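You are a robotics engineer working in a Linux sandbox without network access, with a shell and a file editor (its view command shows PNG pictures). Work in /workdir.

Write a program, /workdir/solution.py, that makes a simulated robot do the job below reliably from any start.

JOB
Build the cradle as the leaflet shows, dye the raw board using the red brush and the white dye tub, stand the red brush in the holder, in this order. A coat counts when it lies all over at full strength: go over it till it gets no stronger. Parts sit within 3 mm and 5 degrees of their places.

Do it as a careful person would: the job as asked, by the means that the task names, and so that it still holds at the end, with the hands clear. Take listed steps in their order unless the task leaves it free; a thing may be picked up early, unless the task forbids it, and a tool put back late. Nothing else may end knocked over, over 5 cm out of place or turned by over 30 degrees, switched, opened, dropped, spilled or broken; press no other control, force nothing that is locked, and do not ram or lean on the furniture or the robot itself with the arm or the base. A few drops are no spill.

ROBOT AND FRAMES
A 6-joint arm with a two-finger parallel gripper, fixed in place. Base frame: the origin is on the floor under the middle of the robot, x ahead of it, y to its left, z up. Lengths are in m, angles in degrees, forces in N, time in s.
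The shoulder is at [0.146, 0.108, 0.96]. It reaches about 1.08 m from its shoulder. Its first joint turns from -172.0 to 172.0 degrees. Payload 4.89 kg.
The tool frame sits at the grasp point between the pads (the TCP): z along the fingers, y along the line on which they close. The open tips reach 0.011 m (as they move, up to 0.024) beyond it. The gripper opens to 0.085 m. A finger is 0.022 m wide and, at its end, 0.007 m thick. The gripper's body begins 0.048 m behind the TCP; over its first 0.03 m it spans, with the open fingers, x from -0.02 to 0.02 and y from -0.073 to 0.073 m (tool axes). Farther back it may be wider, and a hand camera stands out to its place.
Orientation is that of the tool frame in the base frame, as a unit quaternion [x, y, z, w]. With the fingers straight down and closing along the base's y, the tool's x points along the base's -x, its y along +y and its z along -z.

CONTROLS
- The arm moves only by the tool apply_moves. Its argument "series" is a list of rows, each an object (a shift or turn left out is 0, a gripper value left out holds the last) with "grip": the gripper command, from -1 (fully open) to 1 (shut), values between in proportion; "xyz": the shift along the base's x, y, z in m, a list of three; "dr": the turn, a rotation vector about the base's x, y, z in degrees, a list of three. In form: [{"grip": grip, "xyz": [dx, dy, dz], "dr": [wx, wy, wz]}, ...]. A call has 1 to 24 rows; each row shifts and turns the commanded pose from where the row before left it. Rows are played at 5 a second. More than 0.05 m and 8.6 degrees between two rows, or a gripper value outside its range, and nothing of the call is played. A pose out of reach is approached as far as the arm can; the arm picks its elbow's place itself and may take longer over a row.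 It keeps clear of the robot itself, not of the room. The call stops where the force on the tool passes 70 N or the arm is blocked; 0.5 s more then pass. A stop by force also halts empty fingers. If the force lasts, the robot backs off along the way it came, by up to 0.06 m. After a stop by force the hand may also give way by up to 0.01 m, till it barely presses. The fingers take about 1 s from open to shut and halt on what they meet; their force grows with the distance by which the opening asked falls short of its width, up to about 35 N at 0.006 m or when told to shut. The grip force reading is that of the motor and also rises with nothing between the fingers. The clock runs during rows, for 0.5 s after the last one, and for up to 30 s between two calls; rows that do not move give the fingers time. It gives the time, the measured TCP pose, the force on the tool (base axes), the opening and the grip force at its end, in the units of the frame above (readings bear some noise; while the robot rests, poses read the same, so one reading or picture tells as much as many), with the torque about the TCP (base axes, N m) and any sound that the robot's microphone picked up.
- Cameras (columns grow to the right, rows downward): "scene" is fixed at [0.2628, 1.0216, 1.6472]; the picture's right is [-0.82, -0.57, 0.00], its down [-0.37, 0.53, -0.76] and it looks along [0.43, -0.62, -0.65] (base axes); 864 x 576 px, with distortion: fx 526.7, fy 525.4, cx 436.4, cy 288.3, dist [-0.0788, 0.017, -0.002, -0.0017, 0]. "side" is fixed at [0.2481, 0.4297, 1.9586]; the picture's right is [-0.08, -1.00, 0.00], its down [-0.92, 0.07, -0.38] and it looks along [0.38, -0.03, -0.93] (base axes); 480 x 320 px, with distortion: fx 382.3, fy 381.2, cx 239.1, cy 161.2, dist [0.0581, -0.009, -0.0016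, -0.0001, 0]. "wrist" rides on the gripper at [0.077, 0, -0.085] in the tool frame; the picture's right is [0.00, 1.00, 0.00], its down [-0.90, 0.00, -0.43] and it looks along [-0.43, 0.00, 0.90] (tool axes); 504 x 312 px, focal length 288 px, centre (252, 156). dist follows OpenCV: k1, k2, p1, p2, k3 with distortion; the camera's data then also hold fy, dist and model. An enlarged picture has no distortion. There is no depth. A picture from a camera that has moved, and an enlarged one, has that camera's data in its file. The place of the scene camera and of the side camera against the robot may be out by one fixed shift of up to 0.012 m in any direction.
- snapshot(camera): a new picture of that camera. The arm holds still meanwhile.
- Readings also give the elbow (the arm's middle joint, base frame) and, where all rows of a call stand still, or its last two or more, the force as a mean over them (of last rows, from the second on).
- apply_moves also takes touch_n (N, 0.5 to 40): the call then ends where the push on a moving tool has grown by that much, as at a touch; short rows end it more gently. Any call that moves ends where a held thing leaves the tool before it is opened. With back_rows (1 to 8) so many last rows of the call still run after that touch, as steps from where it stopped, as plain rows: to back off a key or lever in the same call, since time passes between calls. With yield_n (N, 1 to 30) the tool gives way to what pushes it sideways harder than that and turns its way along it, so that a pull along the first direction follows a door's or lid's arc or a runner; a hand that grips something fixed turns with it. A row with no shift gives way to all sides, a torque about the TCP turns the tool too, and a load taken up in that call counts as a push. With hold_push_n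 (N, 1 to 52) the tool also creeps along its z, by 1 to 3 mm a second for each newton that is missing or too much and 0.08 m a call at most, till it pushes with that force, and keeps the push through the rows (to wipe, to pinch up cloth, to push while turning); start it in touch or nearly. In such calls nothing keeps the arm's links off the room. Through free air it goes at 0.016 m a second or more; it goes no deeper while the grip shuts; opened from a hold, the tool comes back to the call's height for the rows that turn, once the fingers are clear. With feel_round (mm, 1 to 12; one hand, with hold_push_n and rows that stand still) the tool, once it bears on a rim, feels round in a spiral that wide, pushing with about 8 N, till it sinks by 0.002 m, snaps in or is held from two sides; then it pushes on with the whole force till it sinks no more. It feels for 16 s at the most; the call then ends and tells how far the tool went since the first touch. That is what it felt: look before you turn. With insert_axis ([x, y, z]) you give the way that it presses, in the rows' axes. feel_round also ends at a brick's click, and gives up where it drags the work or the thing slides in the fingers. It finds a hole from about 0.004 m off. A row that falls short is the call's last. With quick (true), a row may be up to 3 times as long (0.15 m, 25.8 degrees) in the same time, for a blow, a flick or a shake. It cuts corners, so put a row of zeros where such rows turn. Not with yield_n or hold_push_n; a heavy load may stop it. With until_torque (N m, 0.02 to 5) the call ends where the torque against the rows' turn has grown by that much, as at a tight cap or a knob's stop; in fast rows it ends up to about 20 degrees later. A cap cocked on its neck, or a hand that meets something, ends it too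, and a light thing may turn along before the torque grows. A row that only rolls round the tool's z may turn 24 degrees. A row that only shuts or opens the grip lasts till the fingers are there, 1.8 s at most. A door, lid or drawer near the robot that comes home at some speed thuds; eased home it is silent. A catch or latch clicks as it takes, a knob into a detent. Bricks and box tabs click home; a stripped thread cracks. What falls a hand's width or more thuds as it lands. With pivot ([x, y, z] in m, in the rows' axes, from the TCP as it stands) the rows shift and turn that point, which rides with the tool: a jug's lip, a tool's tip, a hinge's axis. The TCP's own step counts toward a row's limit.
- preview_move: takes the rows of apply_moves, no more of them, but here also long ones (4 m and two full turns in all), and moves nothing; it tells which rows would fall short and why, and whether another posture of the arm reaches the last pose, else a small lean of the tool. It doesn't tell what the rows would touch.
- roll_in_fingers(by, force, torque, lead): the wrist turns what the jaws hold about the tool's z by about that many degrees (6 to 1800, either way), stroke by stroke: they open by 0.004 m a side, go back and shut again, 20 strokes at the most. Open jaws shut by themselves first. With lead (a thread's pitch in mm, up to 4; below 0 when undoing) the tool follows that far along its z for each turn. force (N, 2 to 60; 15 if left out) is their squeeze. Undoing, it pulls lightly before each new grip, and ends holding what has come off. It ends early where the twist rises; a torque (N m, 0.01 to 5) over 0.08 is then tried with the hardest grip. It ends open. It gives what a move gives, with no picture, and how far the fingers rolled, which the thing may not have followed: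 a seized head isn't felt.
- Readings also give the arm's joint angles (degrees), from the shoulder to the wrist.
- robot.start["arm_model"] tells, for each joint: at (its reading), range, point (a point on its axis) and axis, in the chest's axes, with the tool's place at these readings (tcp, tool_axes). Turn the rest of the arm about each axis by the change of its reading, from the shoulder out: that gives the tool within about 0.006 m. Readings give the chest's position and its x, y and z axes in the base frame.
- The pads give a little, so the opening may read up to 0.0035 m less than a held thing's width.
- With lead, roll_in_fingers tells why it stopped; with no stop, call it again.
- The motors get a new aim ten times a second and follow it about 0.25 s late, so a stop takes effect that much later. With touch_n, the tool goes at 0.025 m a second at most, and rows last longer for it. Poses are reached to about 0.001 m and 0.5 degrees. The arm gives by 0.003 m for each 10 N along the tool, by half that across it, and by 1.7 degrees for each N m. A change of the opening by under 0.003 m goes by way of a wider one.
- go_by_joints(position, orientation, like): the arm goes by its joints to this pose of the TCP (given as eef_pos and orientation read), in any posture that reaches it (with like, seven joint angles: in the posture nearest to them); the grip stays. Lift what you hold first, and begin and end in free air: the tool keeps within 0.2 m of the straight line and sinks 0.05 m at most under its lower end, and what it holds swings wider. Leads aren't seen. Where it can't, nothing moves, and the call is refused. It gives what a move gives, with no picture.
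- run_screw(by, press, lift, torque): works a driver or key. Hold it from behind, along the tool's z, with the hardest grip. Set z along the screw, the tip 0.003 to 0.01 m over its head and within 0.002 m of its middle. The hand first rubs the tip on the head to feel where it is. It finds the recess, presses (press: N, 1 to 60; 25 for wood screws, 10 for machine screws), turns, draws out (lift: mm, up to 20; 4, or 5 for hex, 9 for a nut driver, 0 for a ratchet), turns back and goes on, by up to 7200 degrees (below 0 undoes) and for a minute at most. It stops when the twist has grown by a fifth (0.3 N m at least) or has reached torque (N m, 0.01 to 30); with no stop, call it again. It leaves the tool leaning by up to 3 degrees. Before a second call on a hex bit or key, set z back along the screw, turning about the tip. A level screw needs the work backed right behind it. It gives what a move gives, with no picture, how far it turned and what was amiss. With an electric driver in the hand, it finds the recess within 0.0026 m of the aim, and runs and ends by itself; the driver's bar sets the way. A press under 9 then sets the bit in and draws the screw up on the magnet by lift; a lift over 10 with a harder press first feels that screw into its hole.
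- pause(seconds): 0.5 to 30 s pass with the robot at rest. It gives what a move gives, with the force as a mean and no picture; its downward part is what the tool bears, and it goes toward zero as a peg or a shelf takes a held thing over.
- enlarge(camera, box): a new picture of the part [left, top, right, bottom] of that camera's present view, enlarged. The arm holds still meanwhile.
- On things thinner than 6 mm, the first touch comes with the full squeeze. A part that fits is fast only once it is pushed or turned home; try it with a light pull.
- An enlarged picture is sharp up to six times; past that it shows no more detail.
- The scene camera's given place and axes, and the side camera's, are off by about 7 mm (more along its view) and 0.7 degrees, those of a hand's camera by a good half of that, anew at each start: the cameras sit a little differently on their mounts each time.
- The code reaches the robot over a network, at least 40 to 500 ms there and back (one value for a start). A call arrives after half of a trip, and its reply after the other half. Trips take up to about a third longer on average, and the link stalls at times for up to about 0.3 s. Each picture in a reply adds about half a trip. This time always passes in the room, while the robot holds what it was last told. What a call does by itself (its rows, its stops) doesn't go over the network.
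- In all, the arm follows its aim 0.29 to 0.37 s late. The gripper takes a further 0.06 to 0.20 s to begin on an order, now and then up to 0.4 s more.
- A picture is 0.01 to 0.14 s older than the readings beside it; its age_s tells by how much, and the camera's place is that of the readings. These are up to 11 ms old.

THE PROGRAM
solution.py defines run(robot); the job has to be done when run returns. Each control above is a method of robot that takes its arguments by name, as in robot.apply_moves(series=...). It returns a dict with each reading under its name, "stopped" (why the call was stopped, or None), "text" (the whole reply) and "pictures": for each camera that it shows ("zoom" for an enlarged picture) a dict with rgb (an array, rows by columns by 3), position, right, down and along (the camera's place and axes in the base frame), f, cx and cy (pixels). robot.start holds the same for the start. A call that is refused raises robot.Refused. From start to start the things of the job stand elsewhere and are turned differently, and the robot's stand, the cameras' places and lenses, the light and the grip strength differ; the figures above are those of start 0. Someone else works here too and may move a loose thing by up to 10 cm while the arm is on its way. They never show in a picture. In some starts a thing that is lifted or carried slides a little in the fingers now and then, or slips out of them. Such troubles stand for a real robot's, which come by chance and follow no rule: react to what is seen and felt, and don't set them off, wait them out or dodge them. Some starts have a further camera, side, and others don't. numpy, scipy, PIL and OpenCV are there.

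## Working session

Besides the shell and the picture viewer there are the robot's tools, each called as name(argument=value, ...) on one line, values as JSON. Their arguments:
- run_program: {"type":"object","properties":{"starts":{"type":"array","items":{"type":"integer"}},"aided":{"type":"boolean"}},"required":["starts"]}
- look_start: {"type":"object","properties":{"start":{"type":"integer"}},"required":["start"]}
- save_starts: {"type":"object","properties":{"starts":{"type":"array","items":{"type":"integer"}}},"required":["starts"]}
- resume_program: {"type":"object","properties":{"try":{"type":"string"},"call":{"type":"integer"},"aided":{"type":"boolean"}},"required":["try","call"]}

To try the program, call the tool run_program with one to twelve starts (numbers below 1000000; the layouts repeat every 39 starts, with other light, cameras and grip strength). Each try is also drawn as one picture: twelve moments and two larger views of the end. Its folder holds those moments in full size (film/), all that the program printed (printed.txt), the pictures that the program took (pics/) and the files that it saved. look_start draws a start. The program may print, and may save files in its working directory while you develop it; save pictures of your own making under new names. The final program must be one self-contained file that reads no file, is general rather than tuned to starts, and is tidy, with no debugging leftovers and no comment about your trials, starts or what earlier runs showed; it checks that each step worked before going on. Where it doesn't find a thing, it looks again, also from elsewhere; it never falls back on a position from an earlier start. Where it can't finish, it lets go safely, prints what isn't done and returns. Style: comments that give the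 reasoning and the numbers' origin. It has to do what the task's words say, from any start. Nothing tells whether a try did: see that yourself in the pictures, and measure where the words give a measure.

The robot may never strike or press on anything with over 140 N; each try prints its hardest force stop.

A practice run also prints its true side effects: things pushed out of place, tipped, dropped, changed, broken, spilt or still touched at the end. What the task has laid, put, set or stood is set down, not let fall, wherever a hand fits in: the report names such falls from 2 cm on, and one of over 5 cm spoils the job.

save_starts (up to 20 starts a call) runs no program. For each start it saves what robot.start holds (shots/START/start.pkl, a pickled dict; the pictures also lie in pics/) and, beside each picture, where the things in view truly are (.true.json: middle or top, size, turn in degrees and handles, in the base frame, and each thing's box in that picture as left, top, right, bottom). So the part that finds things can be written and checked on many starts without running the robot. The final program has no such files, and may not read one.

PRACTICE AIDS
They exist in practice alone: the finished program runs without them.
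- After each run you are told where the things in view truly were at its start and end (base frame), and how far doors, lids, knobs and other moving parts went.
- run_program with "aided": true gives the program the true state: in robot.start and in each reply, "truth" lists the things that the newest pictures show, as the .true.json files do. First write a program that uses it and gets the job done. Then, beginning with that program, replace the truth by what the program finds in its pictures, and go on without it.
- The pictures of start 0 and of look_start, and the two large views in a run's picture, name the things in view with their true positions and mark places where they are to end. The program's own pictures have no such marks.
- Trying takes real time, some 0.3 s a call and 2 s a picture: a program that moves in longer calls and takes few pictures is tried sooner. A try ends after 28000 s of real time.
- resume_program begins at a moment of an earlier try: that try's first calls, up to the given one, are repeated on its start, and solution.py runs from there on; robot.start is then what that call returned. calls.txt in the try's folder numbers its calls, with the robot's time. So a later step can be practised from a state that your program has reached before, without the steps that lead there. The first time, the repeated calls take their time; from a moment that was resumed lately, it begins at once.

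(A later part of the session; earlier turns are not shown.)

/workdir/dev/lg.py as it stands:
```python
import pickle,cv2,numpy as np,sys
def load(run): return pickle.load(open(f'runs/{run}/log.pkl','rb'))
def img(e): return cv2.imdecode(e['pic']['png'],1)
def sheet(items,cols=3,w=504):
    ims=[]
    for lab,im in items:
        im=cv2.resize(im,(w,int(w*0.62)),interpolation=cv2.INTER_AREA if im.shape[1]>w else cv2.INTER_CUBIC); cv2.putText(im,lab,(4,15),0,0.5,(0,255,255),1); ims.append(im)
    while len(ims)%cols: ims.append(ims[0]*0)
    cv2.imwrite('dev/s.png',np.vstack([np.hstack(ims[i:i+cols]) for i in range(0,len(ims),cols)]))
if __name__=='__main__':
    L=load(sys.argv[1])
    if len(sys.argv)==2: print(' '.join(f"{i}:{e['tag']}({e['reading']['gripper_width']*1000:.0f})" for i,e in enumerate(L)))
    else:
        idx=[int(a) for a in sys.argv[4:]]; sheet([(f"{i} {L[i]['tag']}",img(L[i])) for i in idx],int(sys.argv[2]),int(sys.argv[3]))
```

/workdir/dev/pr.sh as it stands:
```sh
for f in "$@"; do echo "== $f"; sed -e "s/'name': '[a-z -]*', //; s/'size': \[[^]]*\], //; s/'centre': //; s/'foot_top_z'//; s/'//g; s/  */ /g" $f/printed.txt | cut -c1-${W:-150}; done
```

run_program(starts=[1,4,5,6,7,8], aided=true)

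```text
start 1: the program ran to its end; ended at 780 s after 219 calls; force stops 0; side effects: none; picture: runs/020_start1/film.png
truly, at the start (base frame, m): notched bearer middle [0.602, 0.503, 0.812], turned -93.0 degrees; short nail bar middle [0.603, -0.07, 0.818], turned 1.0 degrees; notched bearer middle [0.659, 0.484, 0.812], turned -88.0 degrees; short nail bar middle [0.672, -0.036, 0.818], turned 7.0 degrees; raw board middle [0.61, 0.189, 0.808], turned -90.0 degrees; red brush middle [0.778, -0.115, 0.886], turned -90.0 degrees; white dye tub middle [0.777, -0.025, 0.828], turned -75.0 degrees; holder top [0.778, -0.115, 0.804], turned -90.0 degrees
truly, at the end (base frame, m): notched bearer middle [0.797, 0.19, 0.821], turned -90.0 degrees; short nail bar middle [0.603, -0.07, 0.818], turned 1.0 degrees; notched bearer middle [0.659, 0.484, 0.812], turned -88.0 degrees; short nail bar middle [0.672, -0.036, 0.818], turned 7.0 degrees; raw board middle [0.61, 0.189, 0.808], turned -90.0 degrees; red brush middle [0.778, -0.115, 0.886], turned -90.0 degrees; white dye tub middle [0.777, -0.025, 0.828], turned -75.0 degrees; holder top [0.778, -0.115, 0.804], turned -90.0 degrees
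rer NONE bearer err [-9.4 11.5 29.6] yaw 1.6 tilt 9/0
   sight #50/3 q0.70 bearer NONE bearer err [-8.9 12.3 31.4] yaw 2.0 tilt 79/0
Setback: did not find the bearer again
find_again bearer [0.638 0.496 0.841] # 51
   sight #53/3 q0.64 bearer NONE bearer err [-8.9 12.3 31.4] yaw 2.0 tilt 79/0
   sight #69/3 q0.49 bearer NONE bearer err [ -6.3 -34.1  22.7] yaw 1.0 tilt 156/0
Setback: did not find the bearer again
find_again bearer [0.648 0.449 0.846] # 70
   sight #72/3 q0.61 bearer NONE bearer err [ -6.3 -34.1  22.7] yaw 1.0 tilt 156/0
   sight #88/3 q0.69 bearer NONE bearer err [-18.    0.5  55. ] yaw -5.8 tilt 20/0
Setback: did not find the bearer again
Not done: the cradle is not complete; the coat is not at full strength; the bearer was lost from sight
cpu 389 clock 780.0 pictures 89

start 4: the program ran to its end; ended at 899 s after 241 calls; force stops 0; side effects: none; picture: runs/020_start4/film.png
truly, at the start (base frame, m): notched bearer middle [0.761, 0.546, 0.812], turned -93.0 degrees; short nail bar middle [0.78, -0.042, 0.818], turned -54.0 degrees; notched bearer middle [0.827, 0.491, 0.812], turned -90.0 degrees; short nail bar middle [0.897, -0.022, 0.818], turned -169.0 degrees; raw board middle [0.78, 0.221, 0.808], turned -80.0 degrees; red brush middle [0.928, -0.115, 0.886], turned -90.0 degrees; white dye tub middle [0.902, -0.235, 0.828], turned -78.0 degrees; holder top [0.928, -0.115, 0.804], turned -90.0 degrees
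truly, at the end (base frame, m): notched bearer middle [0.947, 0.19, 0.821], turned -90.0 degrees; short nail bar middle [0.78, -0.042, 0.818], turned -54.0 degrees; notched bearer middle [0.827, 0.491, 0.812], turned -90.0 degrees; short nail bar middle [0.897, -0.022, 0.818], turned -169.0 degrees; raw board middle [0.78, 0.221, 0.808], turned -80.0 degrees; red brush middle [0.928, -0.115, 0.886], turned -90.0 degrees; white dye tub middle [0.902, -0.235, 0.828], turned -78.0 degrees; holder top [0.928, -0.115, 0.804], turned -90.0 degrees
 #15/3 q0.83 bearer NONE bearer err [ 0.7  0.1 -0.5] yaw 0.1
   sight #31/3 q0.32 bearer err [-11.1  10.8  20.9] yaw -0.4 tilt 6/0
Setback: did not find the bearer again
find_again bearer [0.817 0.501 0.821] # 35
   sight #53/3 q0.19 bearer NONE bearer err [-48.3 -30.1  66.7] yaw -16.4 tilt 38/0
Setback: did not find the bearer again
find_again bearer [0.784 0.456 0.869] # 54
Setback: did not find the bearer again
find_again bearer [0.967 0.27  0.936] # 79
   sight #81/3 q0.18 bearer NONE bearer err [ 26.5  90.2 113.1] yaw 54.9 tilt 99/0
   sight #97/3 q0.69 bearer NONE bearer err [-12.2 -17.5  24.1] yaw 0.6 tilt 6/0
Setback: did not find the bearer again
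Not done: the cradle is not complete; the coat is not at full strength; the bearer was lost from sight
cpu 432 clock 898.9 pictures 98

start 5: the program ran to its end; ended at 1089 s after 271 calls; force stops 0; side effects: none; picture: runs/020_start5/film.png
truly, at the start (base frame, m): notched bearer middle [0.699, 0.462, 0.812], turned -95.0 degrees; short nail bar middle [0.731, -0.079, 0.818], turned 178.0 degrees; notched bearer middle [0.759, 0.496, 0.812], turned 94.0 degrees; short nail bar middle [0.812, -0.266, 0.818], turned 70.0 degrees; raw board middle [0.723, 0.136, 0.808], turned -97.0 degrees; red brush middle [0.878, -0.165, 0.886], turned -90.0 degrees; white dye tub middle [0.866, -0.069, 0.828], turned 91.0 degrees; holder top [0.878, -0.165, 0.804], turned -90.0 degrees
truly, at the end (base frame, m): notched bearer middle [0.897, 0.14, 0.821], turned -90.0 degrees; short nail bar middle [0.731, -0.079, 0.818], turned 178.0 degrees; notched bearer middle [0.759, 0.496, 0.812], turned 94.0 degrees; short nail bar middle [0.812, -0.266, 0.818], turned 70.0 degrees; raw board middle [0.723, 0.136, 0.808], turned -97.0 degrees; red brush middle [0.878, -0.165, 0.886], turned -90.0 degrees; white dye tub middle [0.866, -0.069, 0.828], turned 91.0 degrees; holder top [0.878, -0.165, 0.804], turned -90.0 degrees
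 NONE bearer err [-38.4  16.8  61.7] yaw -0.0 tilt 150/0
   sight #67/3 q0.51 bearer NONE bearer err [-15.3  21.7  34.6] yaw -2.0 tilt 158/0
Setback: did not find the bearer again
find_again bearer [0.739 0.519 0.858] # 68
   sight #70/3 q0.70 bearer NONE bearer err [-15.3  21.7  34.6] yaw -2.0 tilt 158/0
   sight #86/3 q0.28 bearer NONE bearer err [ -7.4 -15.6  25.9] yaw 0.5 tilt 6/0
Setback: did not find the bearer again
find_again bearer [0.753 0.481 0.826] # 87
   sight #89/3 q0.20 bearer NONE bearer err [ -7.4 -15.6  25.9] yaw 0.5 tilt 6/0
   sight #105/3 q0.86 bearer err [ 18.8  18.7 -11. ] yaw 2.9 tilt 124/0
Setback: did not find the bearer again
Not done: the cradle is not complete; the coat is not at full strength; the bearer was lost from sight
cpu 494 clock 1088.8 pictures 109

start 6: the program ran to its end; ended at 1522 s after 496 calls; force stops 0; side effects: none; picture: runs/020_start6/film.png
truly, at the start (base frame, m): notched bearer middle [0.602, 0.459, 0.812], turned -88.0 degrees; short nail bar middle [0.766, -0.074, 0.818], turned -7.0 degrees; notched bearer middle [0.657, 0.448, 0.812], turned -91.0 degrees; short nail bar middle [0.627, -0.128, 0.818], turned 78.0 degrees; raw board middle [0.612, 0.165, 0.808], turned 84.0 degrees; red brush middle [0.778, -0.165, 0.886], turned -90.0 degrees; white dye tub middle [0.789, -0.271, 0.828], turned 77.0 degrees; holder top [0.778, -0.165, 0.804], turned -90.0 degrees
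truly, at the end (base frame, m): notched bearer middle [0.607, 0.463, 0.812], turned 90.0 degrees; short nail bar middle [0.766, -0.074, 0.818], turned -7.0 degrees; notched bearer middle [0.797, 0.139, 0.821], turned -90.0 degrees; short nail bar middle [0.627, -0.128, 0.818], turned 78.0 degrees; raw board middle [0.612, 0.165, 0.808], turned 84.0 degrees; red brush middle [0.778, -0.165, 0.886], turned -90.0 degrees; white dye tub middle [0.789, -0.271, 0.828], turned 77.0 degrees; holder top [0.778, -0.165, 0.804], turned -90.0 degrees; nail cradle leaflet middle [0.755, 0.508, 0.947], turned -90.0 degrees
aw 1.2 tilt 174/180
   sight #152/3 q0.86 bearer NONE bearer err [-8.6 27.7 38. ] yaw -2.6 tilt 168/180
Setback: did not find the bearer again
Traceback (most recent call last):
  File "solution.py", line 1525, in run
    try: _run(robot)
         ~~~~^^^^^^^
  File "solution.py", line 1463, in run
    undone = job.work()
  File "solution.py", line 1432, in work
    if self.step():
       ~~~~~~~~~^^
  File "solution.py", line 1498, in wrapped
    b=before(self,*a,**k) if before else None; r=f(self,*a,**k)
      ~~~~~~^^^^^^^^^^^^^
  File "solution.py", line 1509, in _limit
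    if s.arm.reading['clock']>LIMIT[0]: raise RuntimeError('dev time limit')
                                        ^^^^^^^^^^^^^^^^^^^^^^^^^^^^^^^^^^^^
RuntimeError: dev time limit

cpu 596 clock 1522.4 pictures 153

start 7: the program ran to its end; ended at 1119 s after 279 calls; force stops 0; side effects: none; picture: runs/020_start7/film.png
truly, at the start (base frame, m): notched bearer middle [0.736, 0.455, 0.812], turned -92.0 degrees; short nail bar middle [0.749, -0.088, 0.818], turned 4.0 degrees; notched bearer middle [0.813, 0.525, 0.812], turned -90.0 degrees; short nail bar middle [0.826, -0.123, 0.818], turned 157.0 degrees; raw board middle [0.77, 0.171, 0.808], turned -86.0 degrees; red brush middle [0.928, -0.115, 0.886], turned -90.0 degrees; white dye tub middle [0.945, -0.025, 0.828], turned -80.0 degrees; holder top [0.928, -0.115, 0.804], turned -90.0 degrees
truly, at the end (base frame, m): notched bearer middle [0.736, 0.455, 0.812], turned -92.0 degrees; short nail bar middle [0.749, -0.088, 0.818], turned 4.0 degrees; notched bearer middle [0.947, 0.189, 0.821], turned -90.0 degrees; short nail bar middle [0.826, -0.123, 0.818], turned 157.0 degrees; raw board middle [0.77, 0.171, 0.808], turned -86.0 degrees; red brush middle [0.928, -0.115, 0.886], turned -90.0 degrees; white dye tub middle [0.945, -0.025, 0.828], turned -80.0 degrees; holder top [0.928, -0.115, 0.804], turned -90.0 degrees
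 bearer err [-22.7 -11.6  23. ] yaw -8.8 tilt 142/0
Setback: did not find the bearer again
find_again bearer [0.918 0.18  0.853] # 52
   sight #54/3 q0.46 bearer NONE bearer err [-22.7 -11.6  23. ] yaw -8.8 tilt 142/0
   sight #67/3 q0.30 bearer err [-30.  -14.7  51.6] yaw -8.8 tilt 154/0
Setback: did not find the bearer again
find_again bearer [0.702 0.444 0.874] # 71
Setback: did not find the bearer again
find_again bearer [0.915 0.217 0.836] # 96
   sight #98/3 q0.66 bearer NONE bearer err [-19.9  28.1  15.2] yaw -1.1 tilt 89/0
   sight #114/3 q0.42 bearer NONE bearer err [-28.6  -9.   32.5] yaw -12.0 tilt 139/0
Setback: did not find the bearer again
Not done: the cradle is not complete; the coat is not at full strength; the bearer was lost from sight
cpu 532 clock 1119.3 pictures 115

start 8: the program ran to its end; ended at 915 s after 332 calls; force stops 1, the hardest at 347 N; side effects: spilled 5 ml or g; np brush is still touched; something was spilt; picture: runs/020_start8/film.png
truly, at the start (base frame, m): notched bearer middle [0.647, 0.383, 0.812], turned -92.0 degrees; short nail bar middle [0.694, -0.258, 0.818], turned 6.0 degrees; notched bearer middle [0.709, 0.481, 0.812], turned -95.0 degrees; short nail bar middle [0.682, -0.099, 0.818], turned 17.0 degrees; raw board middle [0.67, 0.124, 0.808], turned 93.0 degrees; red brush middle [0.828, -0.165, 0.886], turned -90.0 degrees; white dye tub middle [0.835, -0.065, 0.828], turned 82.0 degrees; holder top [0.828, -0.165, 0.804], turned -90.0 degrees
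truly, at the end (base frame, m): notched bearer middle [0.883, -0.237, 0.812], turned -93.0 degrees; short nail bar middle [0.694, -0.258, 0.818], turned 6.0 degrees; notched bearer middle [0.744, -0.161, 0.812], turned -90.0 degrees; short nail bar middle [0.682, -0.099, 0.818], turned 17.0 degrees; raw board middle [0.67, 0.124, 0.808], turned 93.0 degrees; red brush middle [0.828, -0.16, 0.886], turned -90.0 degrees; white dye tub middle [0.853, -0.064, 0.828], turned 81.0 degrees; holder top [0.828, -0.165, 0.804], turned -90.0 degrees; dyed maple slat middle [0.96, -0.245, 0.828], turned -90.0 degrees; dye pot middle [1.166, -0.52, 0.86], turned -90.0 degrees; sanding block middle [0.935, -0.69, 0.815], turned -82.0 degrees; crumpled tape scrap middle [1.297, -0.312, 0.808], turned -95.0 degrees; foam brush middle [1.03, -0.758, 0.807], turned 82.0 degrees; nail strip middle [1.32, -0.414, 0.825], turned -90.0 degrees
too far in the fingers
Setback: found no place to set the bearer down
Setback: found no place to set the bearer down
Setback: found no place to set the bearer down
   hold #79 q0.74 moved [ 0.7  0.  -0. ] [-0.  -0.1  0. ] bearer err [  0.5   8.3 -47.9] yaw -1.9 tilt 86/96
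Setback: the bearer has slid too far in the fingers
Setback: found no place to set the bearer down
Setback: found no place to set the bearer down
Setback: found no place to set the bearer down
Not done: the cradle is not complete; the coat is not at full strength; the brush is not in the holder; the hand may not be clear: the arm was stopped: stopped in row 1: the force on the tool passed its limit at 347 N (the readings are from after the stop); the commanded pose is now the measured one
cpu 304 clock 915.1 pictures 80
```

```bash
cd /workdir; W=135 dev/pr.sh runs/020_start8 | head -120
```

```text
== runs/020_start8
survey [0.8052 0.1407 0.7997] 89.92 cam [ 0.4 2. -3.2] [-0.14 -0.05 0.52] front 0.205 
 leaflet [360.7 35.7 0. ] -90.3 
 holder [-305.2 -23.8 0. ] 179.6 
 red brush [-311.2 -23.8 86.5] -90.4 err [0.6 0.4 0.2] 
 white dye tub [-205.1 -32.3 0. ] 124.4 err [ 2.3 0.5 -0.3] 
 board [-15.8 135.2 0. ] 92.8 err [-0. 1.1 -0. ] yaw -0.2 
 bearer [242.5 158.3 0. ] -92.3 err [ 0.3 0.3 -0.3] yaw -0.3 
 bearer [341. 96.1 0. ] -95.3 err [ 0.6 0.7 -0.3] yaw -0.3 
 nail bar [-239.1 122.9 0. ] 106.6 err [ 0. 0.7 -0.3] yaw -0.4 
 nail bar [-397.8 110.5 0. ] 95.7 err [ 0.2 1. -0.3] yaw -0.3
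take bearer t=39.4 cost 0.6 roll 0 w 0.024 at [-4. 0. 29.] z [-0.02 -0.26 -0.97]
 sight #8/1 q0.92 bearer err [ 0.8 0.9 -0.3] yaw -0.3
 sight #9/1 q0.84 bearer err [ 0.7 0.7 -0.3] yaw -0.3
 sight #9/2 q0.89 bearer err [ 0.8 0.9 -0.3] yaw -0.3
 hold #10 q0.76 moved [-1.5 0.5 -0.4] [0. 0.5 0.1] bearer err [ 0.1 1.9 -1. ] yaw -0.0
 hold #11 q0.79 moved [ 0. -0.2 0.1] [-0. -0.1 -0.3] bearer err [ 0.1 1.9 -0.3] yaw -0.4 tilt 0/1
 pressed left -0.2 off [0. 1.4] F [ 0.3 -0.1 3.1]
 sight #12/1 q0.97 bearer NONE bearer err [ 0.3 2. -0.3] yaw -0.4
Setback: the bearer is not where it was
find_again bearer [0.847 0.142 0.809] # 13
 sight #15/3 q0.78 bearer NONE bearer err [ 0.3 2. -0.3] yaw -0.4
 sight #31/3 q0.15 bearer err [-5.3 14. 28.1] yaw 0.6 tilt 6/0
Setback: did not find the bearer again
find_again bearer [0.642 0.398 0.828] # 35
 found q0.43 [0.847 0.159 0.832] bearer err [-0.2 19. -0.7] yaw 0.1 tilt 179/0
take bearer t=352.8 cost 4.8 roll 0 w 0.024 at [-40. -0. -6.] z [ 0.01 0.5 -0.86]
 sight #41/1 q0.86 bearer err [ 0.5 14.9 -0.7] yaw -0.0 tilt 179/0
 sight #42/1 q0.84 bearer err [ 0.3 15.3 -0.7] yaw -0.0 tilt 179/0
 sight #42/2 q0.86 bearer err [ 0.4 15.1 -0.7] yaw -0.0 tilt 179/0
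 hold #43 q0.69 moved [ 5.7 -0.3 -9.3] [ 0.4 11.4 -0.1] bearer err [0.3 6.2 9.2] yaw 0.1 tilt 169/0
 hold #44 q0.77 moved [-0.2 -0.1 0.4] [-0. -0.6 -0.1] bearer err [ 0.9 9.4 -5.2] yaw 14.2 tilt 91/79
 pressed left -4.1 off [0.4 1. ] F [-0.2 0.2 0. ]
 sight #45/1 q0.37 bearer NONE bearer err [ 1.5 132.2 112.7] yaw 33.1 tilt 90/0
Setback: the bearer is not where it was
find_again bearer [ 0.745 -0.017 0.925] # 46
 found q0.86 [ 0.745 -0.16 0.8 ] bearer err [ 0.7 1.2 -0.3] yaw -0.3
take bearer t=502.2 cost 0.6 roll 0 w 0.024 at [-4. 0. 29.] z [-0.01 -0.26 -0.97]
 sight #52/1 q0.94 bearer err [ 0.6 0.5 -0.3] yaw -0.3
 sight #53/1 q0.82 bearer err [ 0.5 0. -0.3] yaw -0.3
 sight #53/2 q0.89 bearer err [ 0.6 0.4 -0.3] yaw -0.3
 hold #54 q0.91 moved [-1.5 0.1 0.7] [-0. -0.1 -0. ] bearer err [-0.3 2.5 0.4] yaw -0.2
 hold #55 q0.92 moved [ 0.2 0.3 -0.6] [-0. 0.4 0.1] bearer err [-0.2 1.6 -0.3] yaw 0.1
 pressed left -0.0 off [0.5 1.4] F [ 0.1 -0.7 5.1]
 sight #56/1 q0.95 bearer NONE bearer err [ 0.7 2. -0.3] yaw 0.2
Setback: the bearer is not where it was
find_again bearer [0.848 0.142 0.809] # 57
 found q0.64 [0.848 0.141 0.832] bearer err [ 0.5 0.9 -1.3] yaw 0.0 tilt 180/0
take bearer t=595.5 cost 5.2 roll 0 w 0.024 at [-40. -0. -6.] z [-0. 0.5 -0.87]
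 sight #60/1 q0.98 bearer err [ 0.6 1.1 -1.3] yaw 0.0 tilt 180/0
 sight #61/1 q0.95 bearer err [ 0.8 0.7 -1.3] yaw 0.0 tilt 180/0
 sight #61/2 q0.95 bearer err [ 0.7 0.8 -1.3] yaw 0.0 tilt 180/0
 hold #62 q0.85 moved [-0.8 0.1 1.2] [0. 0.1 0.2] bearer err [-0.3 1.5 -2.5] yaw -0.2 tilt 180/0
 hold #63 q0.80 moved [-1.2 -0.3 0. ] [ 0. -0.3 0. ] bearer err [-0.1 -2.5 -2.3] yaw -18.1 tilt 90/90
 pressed left -2.1 off [0.3 0.2] F [-2. 0.2 4.7]
 sight #64/1 q0.75 bearer err [ 0.6 -0.4 -0.3] yaw 3.5 tilt 90/90
take bearer t=690.4 cost 1.9 roll 0 w 0.024 at [ 7. 0. 29.] z [-0.03 0.87 -0.5 ]
 sight #65/1 q0.77 bearer err [ 0.5 -0.3 -0.3] yaw 2.8 tilt 90/90
 sight #66/1 q0.53 bearer err [ 0.3 -4.9 -0.3] yaw 2.8 tilt 90/90
 sight #66/2 q0.46 bearer NONE bearer err [ 0.5 -0.3 -0.3] yaw 2.8 tilt 90/90
Setback: the bearer is not where it was
find_again bearer [0.685 0.285 0.925] # 67
 sight #69/3 q0.66 bearer err [ 0.6 -0.6 -1.1] yaw 33.1 tilt 90/90
 found q0.62 [0.685 0.285 0.925] bearer err [ 0.4 -0.2 -0.3] yaw 20.3 tilt 90/90
take bearer t=735.3 cost 1.9 roll 0 w 0.024 at [ 7. 0. 29.] z [ 0.01 0.87 -0.5 ]
 sight #70/1 q0.74 bearer err [ 0.5 -0.5 -0.3] yaw 22.2 tilt 90/90
 sight #71/1 q0.58 bearer err [ 0.3 -4.3 -0.3] yaw 22.2 tilt 90/90
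 sight #71/2 q0.51 bearer err [ 0.4 -0.6 -0.3] yaw 21.5 tilt 90/90
 hold #72 q0.69 moved [-0.3 -0.2 0.2] [-0. 0.2 -0.1] bearer err [ 0.7 -0.8 -0.7] yaw -26.9 tilt 90/90
 hold #73 q0.68 moved [-0.1 0.4 1.8] [0. 0.4 0. ] bearer err [0.7 0.9 2. ] yaw -0.3 tilt 0/180
 pressed left 15.5 off [ 0.7 -0.1] F [-1.9 3.7 12.1]
 hold #74 q0.67 moved [-0.2 -0.1 0.7] [-0. 0.4 0. ] bearer err [0.3 0.6 2.5] yaw 0.1 tilt 0/179
 pressed left 16.0 off [ 0.4 -0.4] F [-0.8 0.4 14. ]
 hold #75 q0.69 moved [-0.2 0.2 0.2] [ 0. 0.2 -0.1] bearer err [0.2 1. 2.9] yaw -0.3 tilt 0/180
Setback: the bearer has slid too far in the fingers
Setback: found no place to set the bearer down
Setback: found no place to set the bearer down
Setback: found no place to set the bearer down
 hold #76 q0.61 moved [-47.3 0.4 6. ] [-0.2 11.6 0.1] bearer err [ 1.4 13.7 -45.1] yaw -1.2 tilt 79/102
Setback: the bearer has slid too far in the fingers
Setback: found no place to set the bearer down
Setback: found no place to set the bearer down
Setback: found no place to set the bearer down
 hold #77 q0.73 moved [-0.6 -0.2 -0.5] [-0. -0.2 -0.2] bearer err [ 0.8 8.5 -46.5] yaw -2.3 tilt 85/96
Setback: the bearer has slid too far in the fingers
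Setback: found no place to set the bearer down
Setback: found no place to set the bearer down
Setback: found no place to set the bearer down
 hold #78 q0.73 moved [-1.5 -0.1 -0.7] [-0. -0.5 -0. ] bearer err [ 0.5 8.4 -48.6] yaw -2.9 tilt 85/96
Setback: the bearer has slid too far in the fingers
Setback: found no place to set the bearer down
Setback: found no place to set the bearer down
Setback: found no place to set the bearer down
 hold #79 q0.74 moved [ 0.7 0. -0. ] [-0. -0.1 0. ] bearer err [ 0.5 8.3 -47.9] yaw -1.9 tilt 86/96
Setback: the bearer has slid too far in the fingers
Setback: found no place to set the bearer down
Setback: found no place to set the bearer down
Setback: found no place to set the bearer down
Not done: the cradle is not complete; the coat is not at full strength; the brush is not in the holder; the hand may not be clear: the 
cpu 304 clock 915.1 pictures 80
 
```

```bash
cd /workdir; W=135 dev/pr.sh runs/020_start6 | sed -n '11,70p'; W=135 dev/pr.sh runs/020_start7 | sed -n '12,30p'
```

```text
 nail bar [-214.4 -11.2 0. ] 83.3 err [ 0.4 -1.9 -0.1] yaw 0.3
take bearer t=39.9 cost 0.7 roll 0 w 0.024 at [-5. 0. 29.] z [ 0.01 -0.34 -0.94]
 sight #8/1 q0.91 bearer err [ 0.4 -1.9 -0.1] yaw -0.0
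 sight #9/1 q0.84 bearer err [-0.2 -2.2 -0.1] yaw 0.0
 sight #9/2 q0.81 bearer err [ 0.1 -1.9 -0.1] yaw -0.0
 hold #10 q0.84 moved [-0.9 -0.7 1.3] [-0. -1. 0.3] bearer err [-1. -1.4 1.3] yaw -0.4 tilt 1/1
 hold #11 q0.85 moved [ 0.3 -0.2 -0.8] [-0. -0.3 -0.2] bearer err [-1.3 -1.4 1.8] yaw -0.1 tilt 0/1
 pressed left 2.2 off [-1. 0.4] F [ 1. 3.7 13.7]
 sight #12/1 q0.94 bearer NONE bearer err [-0.6 -1.2 -0.1] yaw 0.1
Setback: the bearer is not where it was
find_again bearer [0.796 0.139 0.809] # 13
 sight #15/3 q0.88 bearer NONE bearer err [-0.6 -1.2 -0.1] yaw 0.1
 sight #31/3 q0.45 bearer NONE bearer err [-13.1 11.7 40.1] yaw 2.7 tilt 11/0
Setback: did not find the bearer again
find_again bearer [0.645 0.462 0.84 ] # 32
 sight #34/3 q0.28 bearer NONE bearer err [-13.1 11.7 40.1] yaw 2.7 tilt 11/0
 sight #50/3 q0.80 bearer NONE bearer err [-4.8 25. 18.2] yaw -1.2 tilt 171/0
Setback: did not find the bearer again
find_again bearer [0.65 0.474 0.842] # 51
 sight #53/3 q0.61 bearer NONE bearer err [-4.8 25. 18.2] yaw -1.2 tilt 171/0
 sight #69/3 q0.73 bearer NONE bearer err [-9.4 11.3 29.9] yaw 1.1 tilt 8/0
Setback: did not find the bearer again
find_again bearer [0.649 0.46 0.83 ] # 70
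 sight #72/3 q0.73 bearer NONE bearer err [-9.4 11.3 29.9] yaw 1.1 tilt 8/0
 found q0.44 [0.797 0.139 0.832] bearer err [ 0.2 -1.5 -1. ] yaw -0.1 tilt 179/0
take bearer t=772.0 cost 5.2 roll 0 w 0.024 at [54. -0. -6.] z [-0.01 0.5 -0.87]
 sight #86/1 q0.60 bearer err [ 0.4 -1.7 -1. ] yaw -0.0 tilt 179/0
 sight #87/1 q0.85 bearer err [ 0.5 -2.1 -1. ] yaw 0.0 tilt 179/0
 sight #87/2 q0.71 bearer err [ 0.5 -1.8 -1. ] yaw -0.0 tilt 179/0
 hold #88 q0.84 moved [-0.6 -0.3 0.9] [ 0. 0.8 -0.1] bearer err [ 0.8 -1.3 -2.7] yaw -0.1 tilt 179/0
 hold #89 q0.83 moved [-1.8 0. -1.2] [-0. -0.7 -0. ] bearer err [ 0.3 -0.9 -0.6] yaw 9.7 tilt 91/89
 pressed left -0.6 off [-0.2 -0.6] F [0.5 0.7 2.7]
 sight #90/1 q0.83 bearer err [ 0.8 -1.6 -0.1] yaw -13.3 tilt 90/90
take bearer t=867.6 cost 1.9 roll 0 w 0.024 at [ 7. 0. 29.] z [ 0.01 0.87 -0.5 ]
 sight #91/1 q0.81 bearer err [ 0.8 -1.4 -0.1] yaw -12.6 tilt 90/90
 sight #92/1 q0.59 bearer err [ 0.8 -4.4 -0.1] yaw -12.6 tilt 90/90
 sight #92/2 q0.58 bearer err [ 0.8 -1.7 -0.1] yaw -12.7 tilt 90/90
 hold #93 q0.67 moved [-0.3 -0.4 0.2] [0. 0.5 0.1] bearer err [ 0.6 -1.9 -0.2] yaw -37.6 tilt 90/90
 hold #94 q0.87 moved [-12.8 0.7 -2.2] [ 2. 1.1 -0.1] bearer err [-0.1 12.6 0.4] yaw -0.2 tilt 3/180
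 pressed left 12.8 off [ 0.5 -0.3] F [-1.1 -1.6 12.7]
 hold #95 q1.00 moved [-0.2 -0. 2.4] [-0. 0.5 0. ] bearer err [-0.6 12.9 1.7] yaw 0.3 tilt 1/177
 pressed left 15.1 off [0.3 0.4] F [ 0.1 5.7 15.3]
 hold #96 q1.00 moved [-0. 0.1 0.2] [0. 0. 0.] bearer err [ 0.1 13.3 2.4] yaw -0.2 tilt 0/178
 pressed left 15.3 off [-0.1 -0.1] F [-2.3 0.5 14.6]
 hold #97 q1.00 moved [ 0. 0.2 -0.2] [ 0. -0.1 -0. ] bearer err [ 0.3 13.3 2.2] yaw -0.1 tilt 0/178
 pressed left 15.1 off [0.5 0.1] F [ 1.2 2. 13.6]
 hold #98 q1.00 moved [ 0. -0.1 -0.2] [-0. -0.1 -0. ] bearer err [-0.1 13.1 1.8] yaw -0.1 tilt 0/178
 pressed left 14.8 off [-0.1 -0.1] F [-0.7 0.8 15.8]
 hold #99 q1.00 moved [-0. 0.1 0.1] [0. 0. 0.1] bearer err [ 0. 13.3 2.3] yaw -0.1 tilt 0/178
 pressed left 15.1 off [0.1 0.3] F [-1.9 2.2 14.8]
 hold #100 q1.00 moved [-0. -0.1 0.2] [-0. 0.1 0. ] bearer err [ 0.4 12.8 2.2] yaw -0.1 tilt 0/178
 pressed left 15.4 off [ 0.3 -0.2] F [-0.7 -1. 13.3]
 hold #101 q1.00 moved [-0. -0. 0.] [-0. 0. -0.1] bearer err [-0.2 13. 2.3] yaw 0.4 tilt 0/178
 pressed left 15.2 off [ 0.6 -0.2] F [-0.1 1.1 14.9]
 hold #102 q1.00 moved [-0. 0.3 -0.1] [ 0. 0. -0.1] bearer err [-0.2 13.5 2.2] yaw 0.2 tilt 0/178
 pressed left 14.8 off [ 0.4 -0.1] F [-2.2 -1.5 15. ]
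 hold #103 q1.00 moved [-0. -0.2 0.5] [-0. 0.1 0. ] bearer err [ 0.1 12.9 2.3] yaw -0.2 tilt 0/178
 pressed left 15.6 off [ 0.3 -0.2] F [-1.6 0.4 14.8]
Setback: the bearer would not go into its place
 pressed left 15.8 off [1.1 0.4] F [-0.5 -0.3 3.9]
take bearer t=43.4 cost 0.8 roll 0 w 0.024 at [ 5. 0. 29.] z [-0. 0.34 -0.94]
 sight #8/1 q0.84 bearer err [-0.3 0.7 0.5] yaw 0.2
 sight #9/1 q0.77 bearer err [-0.4 0.2 0.5] yaw 0.1
 sight #9/2 q0.81 bearer err [-0.3 0.6 0.5] yaw 0.2
 hold #10 q0.90 moved [ 0.1 -0. -0.7] [ 0. -0.4 -0.1] bearer err [ 0.1 0.5 -0.3] yaw 0.2
 hold #11 q0.95 moved [ 0.1 -0.5 -0.6] [-0. 0.1 0.1] bearer err [-0.2 1. -0.2] yaw -0.2
 pressed left -1.1 off [-0.4 -0.5] F [ 0.6 -0.5 4. ]
 sight #12/1 q0.91 bearer NONE bearer err [-0.7 1.3 0.5] yaw 0.1
Setback: the bearer is not where it was
find_again bearer [0.946 0.19 0.809] # 13
 sight #15/3 q0.88 bearer NONE bearer err [-0.7 1.3 0.5] yaw 0.1
 found q0.29 [0.929 0.19 0.847] bearer err [-11.4 1.3 16.1] yaw 2.0 tilt 148/0
take bearer t=291.4 cost 4.3 roll 0 w 0.024 at [38. -0. -6.] z [ 0.44 0.55 -0.71]
 sight #32/1 q0.42 bearer NONE bearer err [-11.4 1.3 16.1] yaw 2.0 tilt 148/0
Setback: the bearer is not where it was
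find_again bearer [0.929 0.19 0.847] # 33
 sight #35/3 q0.64 bearer NONE bearer err [-11.4 1.3 16.1] yaw 2.0 tilt 148/0
 sight #51/3 q0.49 bearer NONE bearer err [-22.7 -11.6 23. ] yaw -8.8 tilt 142/0
Setback: did not find the bearer again
```

```bash
cd /workdir; tail -22 runs/020_start8/calls.txt | cut -c1-230; ls runs/020_start8/film; python3 dev/lg.py 020_start8 3 420 43 44 45 66 75 76 77 78 79
```

```text
311 840.6 s apply_moves
312 842.1 s apply_moves
313 842.2 s snapshot
314 845.2 s apply_moves
315 849.1 s apply_moves
316 852.9 s apply_moves
317 860.5 s apply_moves
318 863.3 s apply_moves
319 863.5 s snapshot
320 866.4 s apply_moves
321 870.8 s apply_moves
322 875.1 s apply_moves
323 879.0 s apply_moves
324 879.2 s snapshot
325 881.4 s apply_moves
326 890.0 s apply_moves
327 890.1 s snapshot
328 898.1 s apply_moves
329 898.2 s snapshot
330 909.1 s apply_moves
331 912.1 s apply_moves
332 915.1 s pause
00_0s.png
01_39s.png
02_84s.png
03_103s.png
04_133s.png
05_210s.png
06_311s.png
07_419s.png
08_528s.png
09_624s.png
10_776s.png
11_915s.png
```

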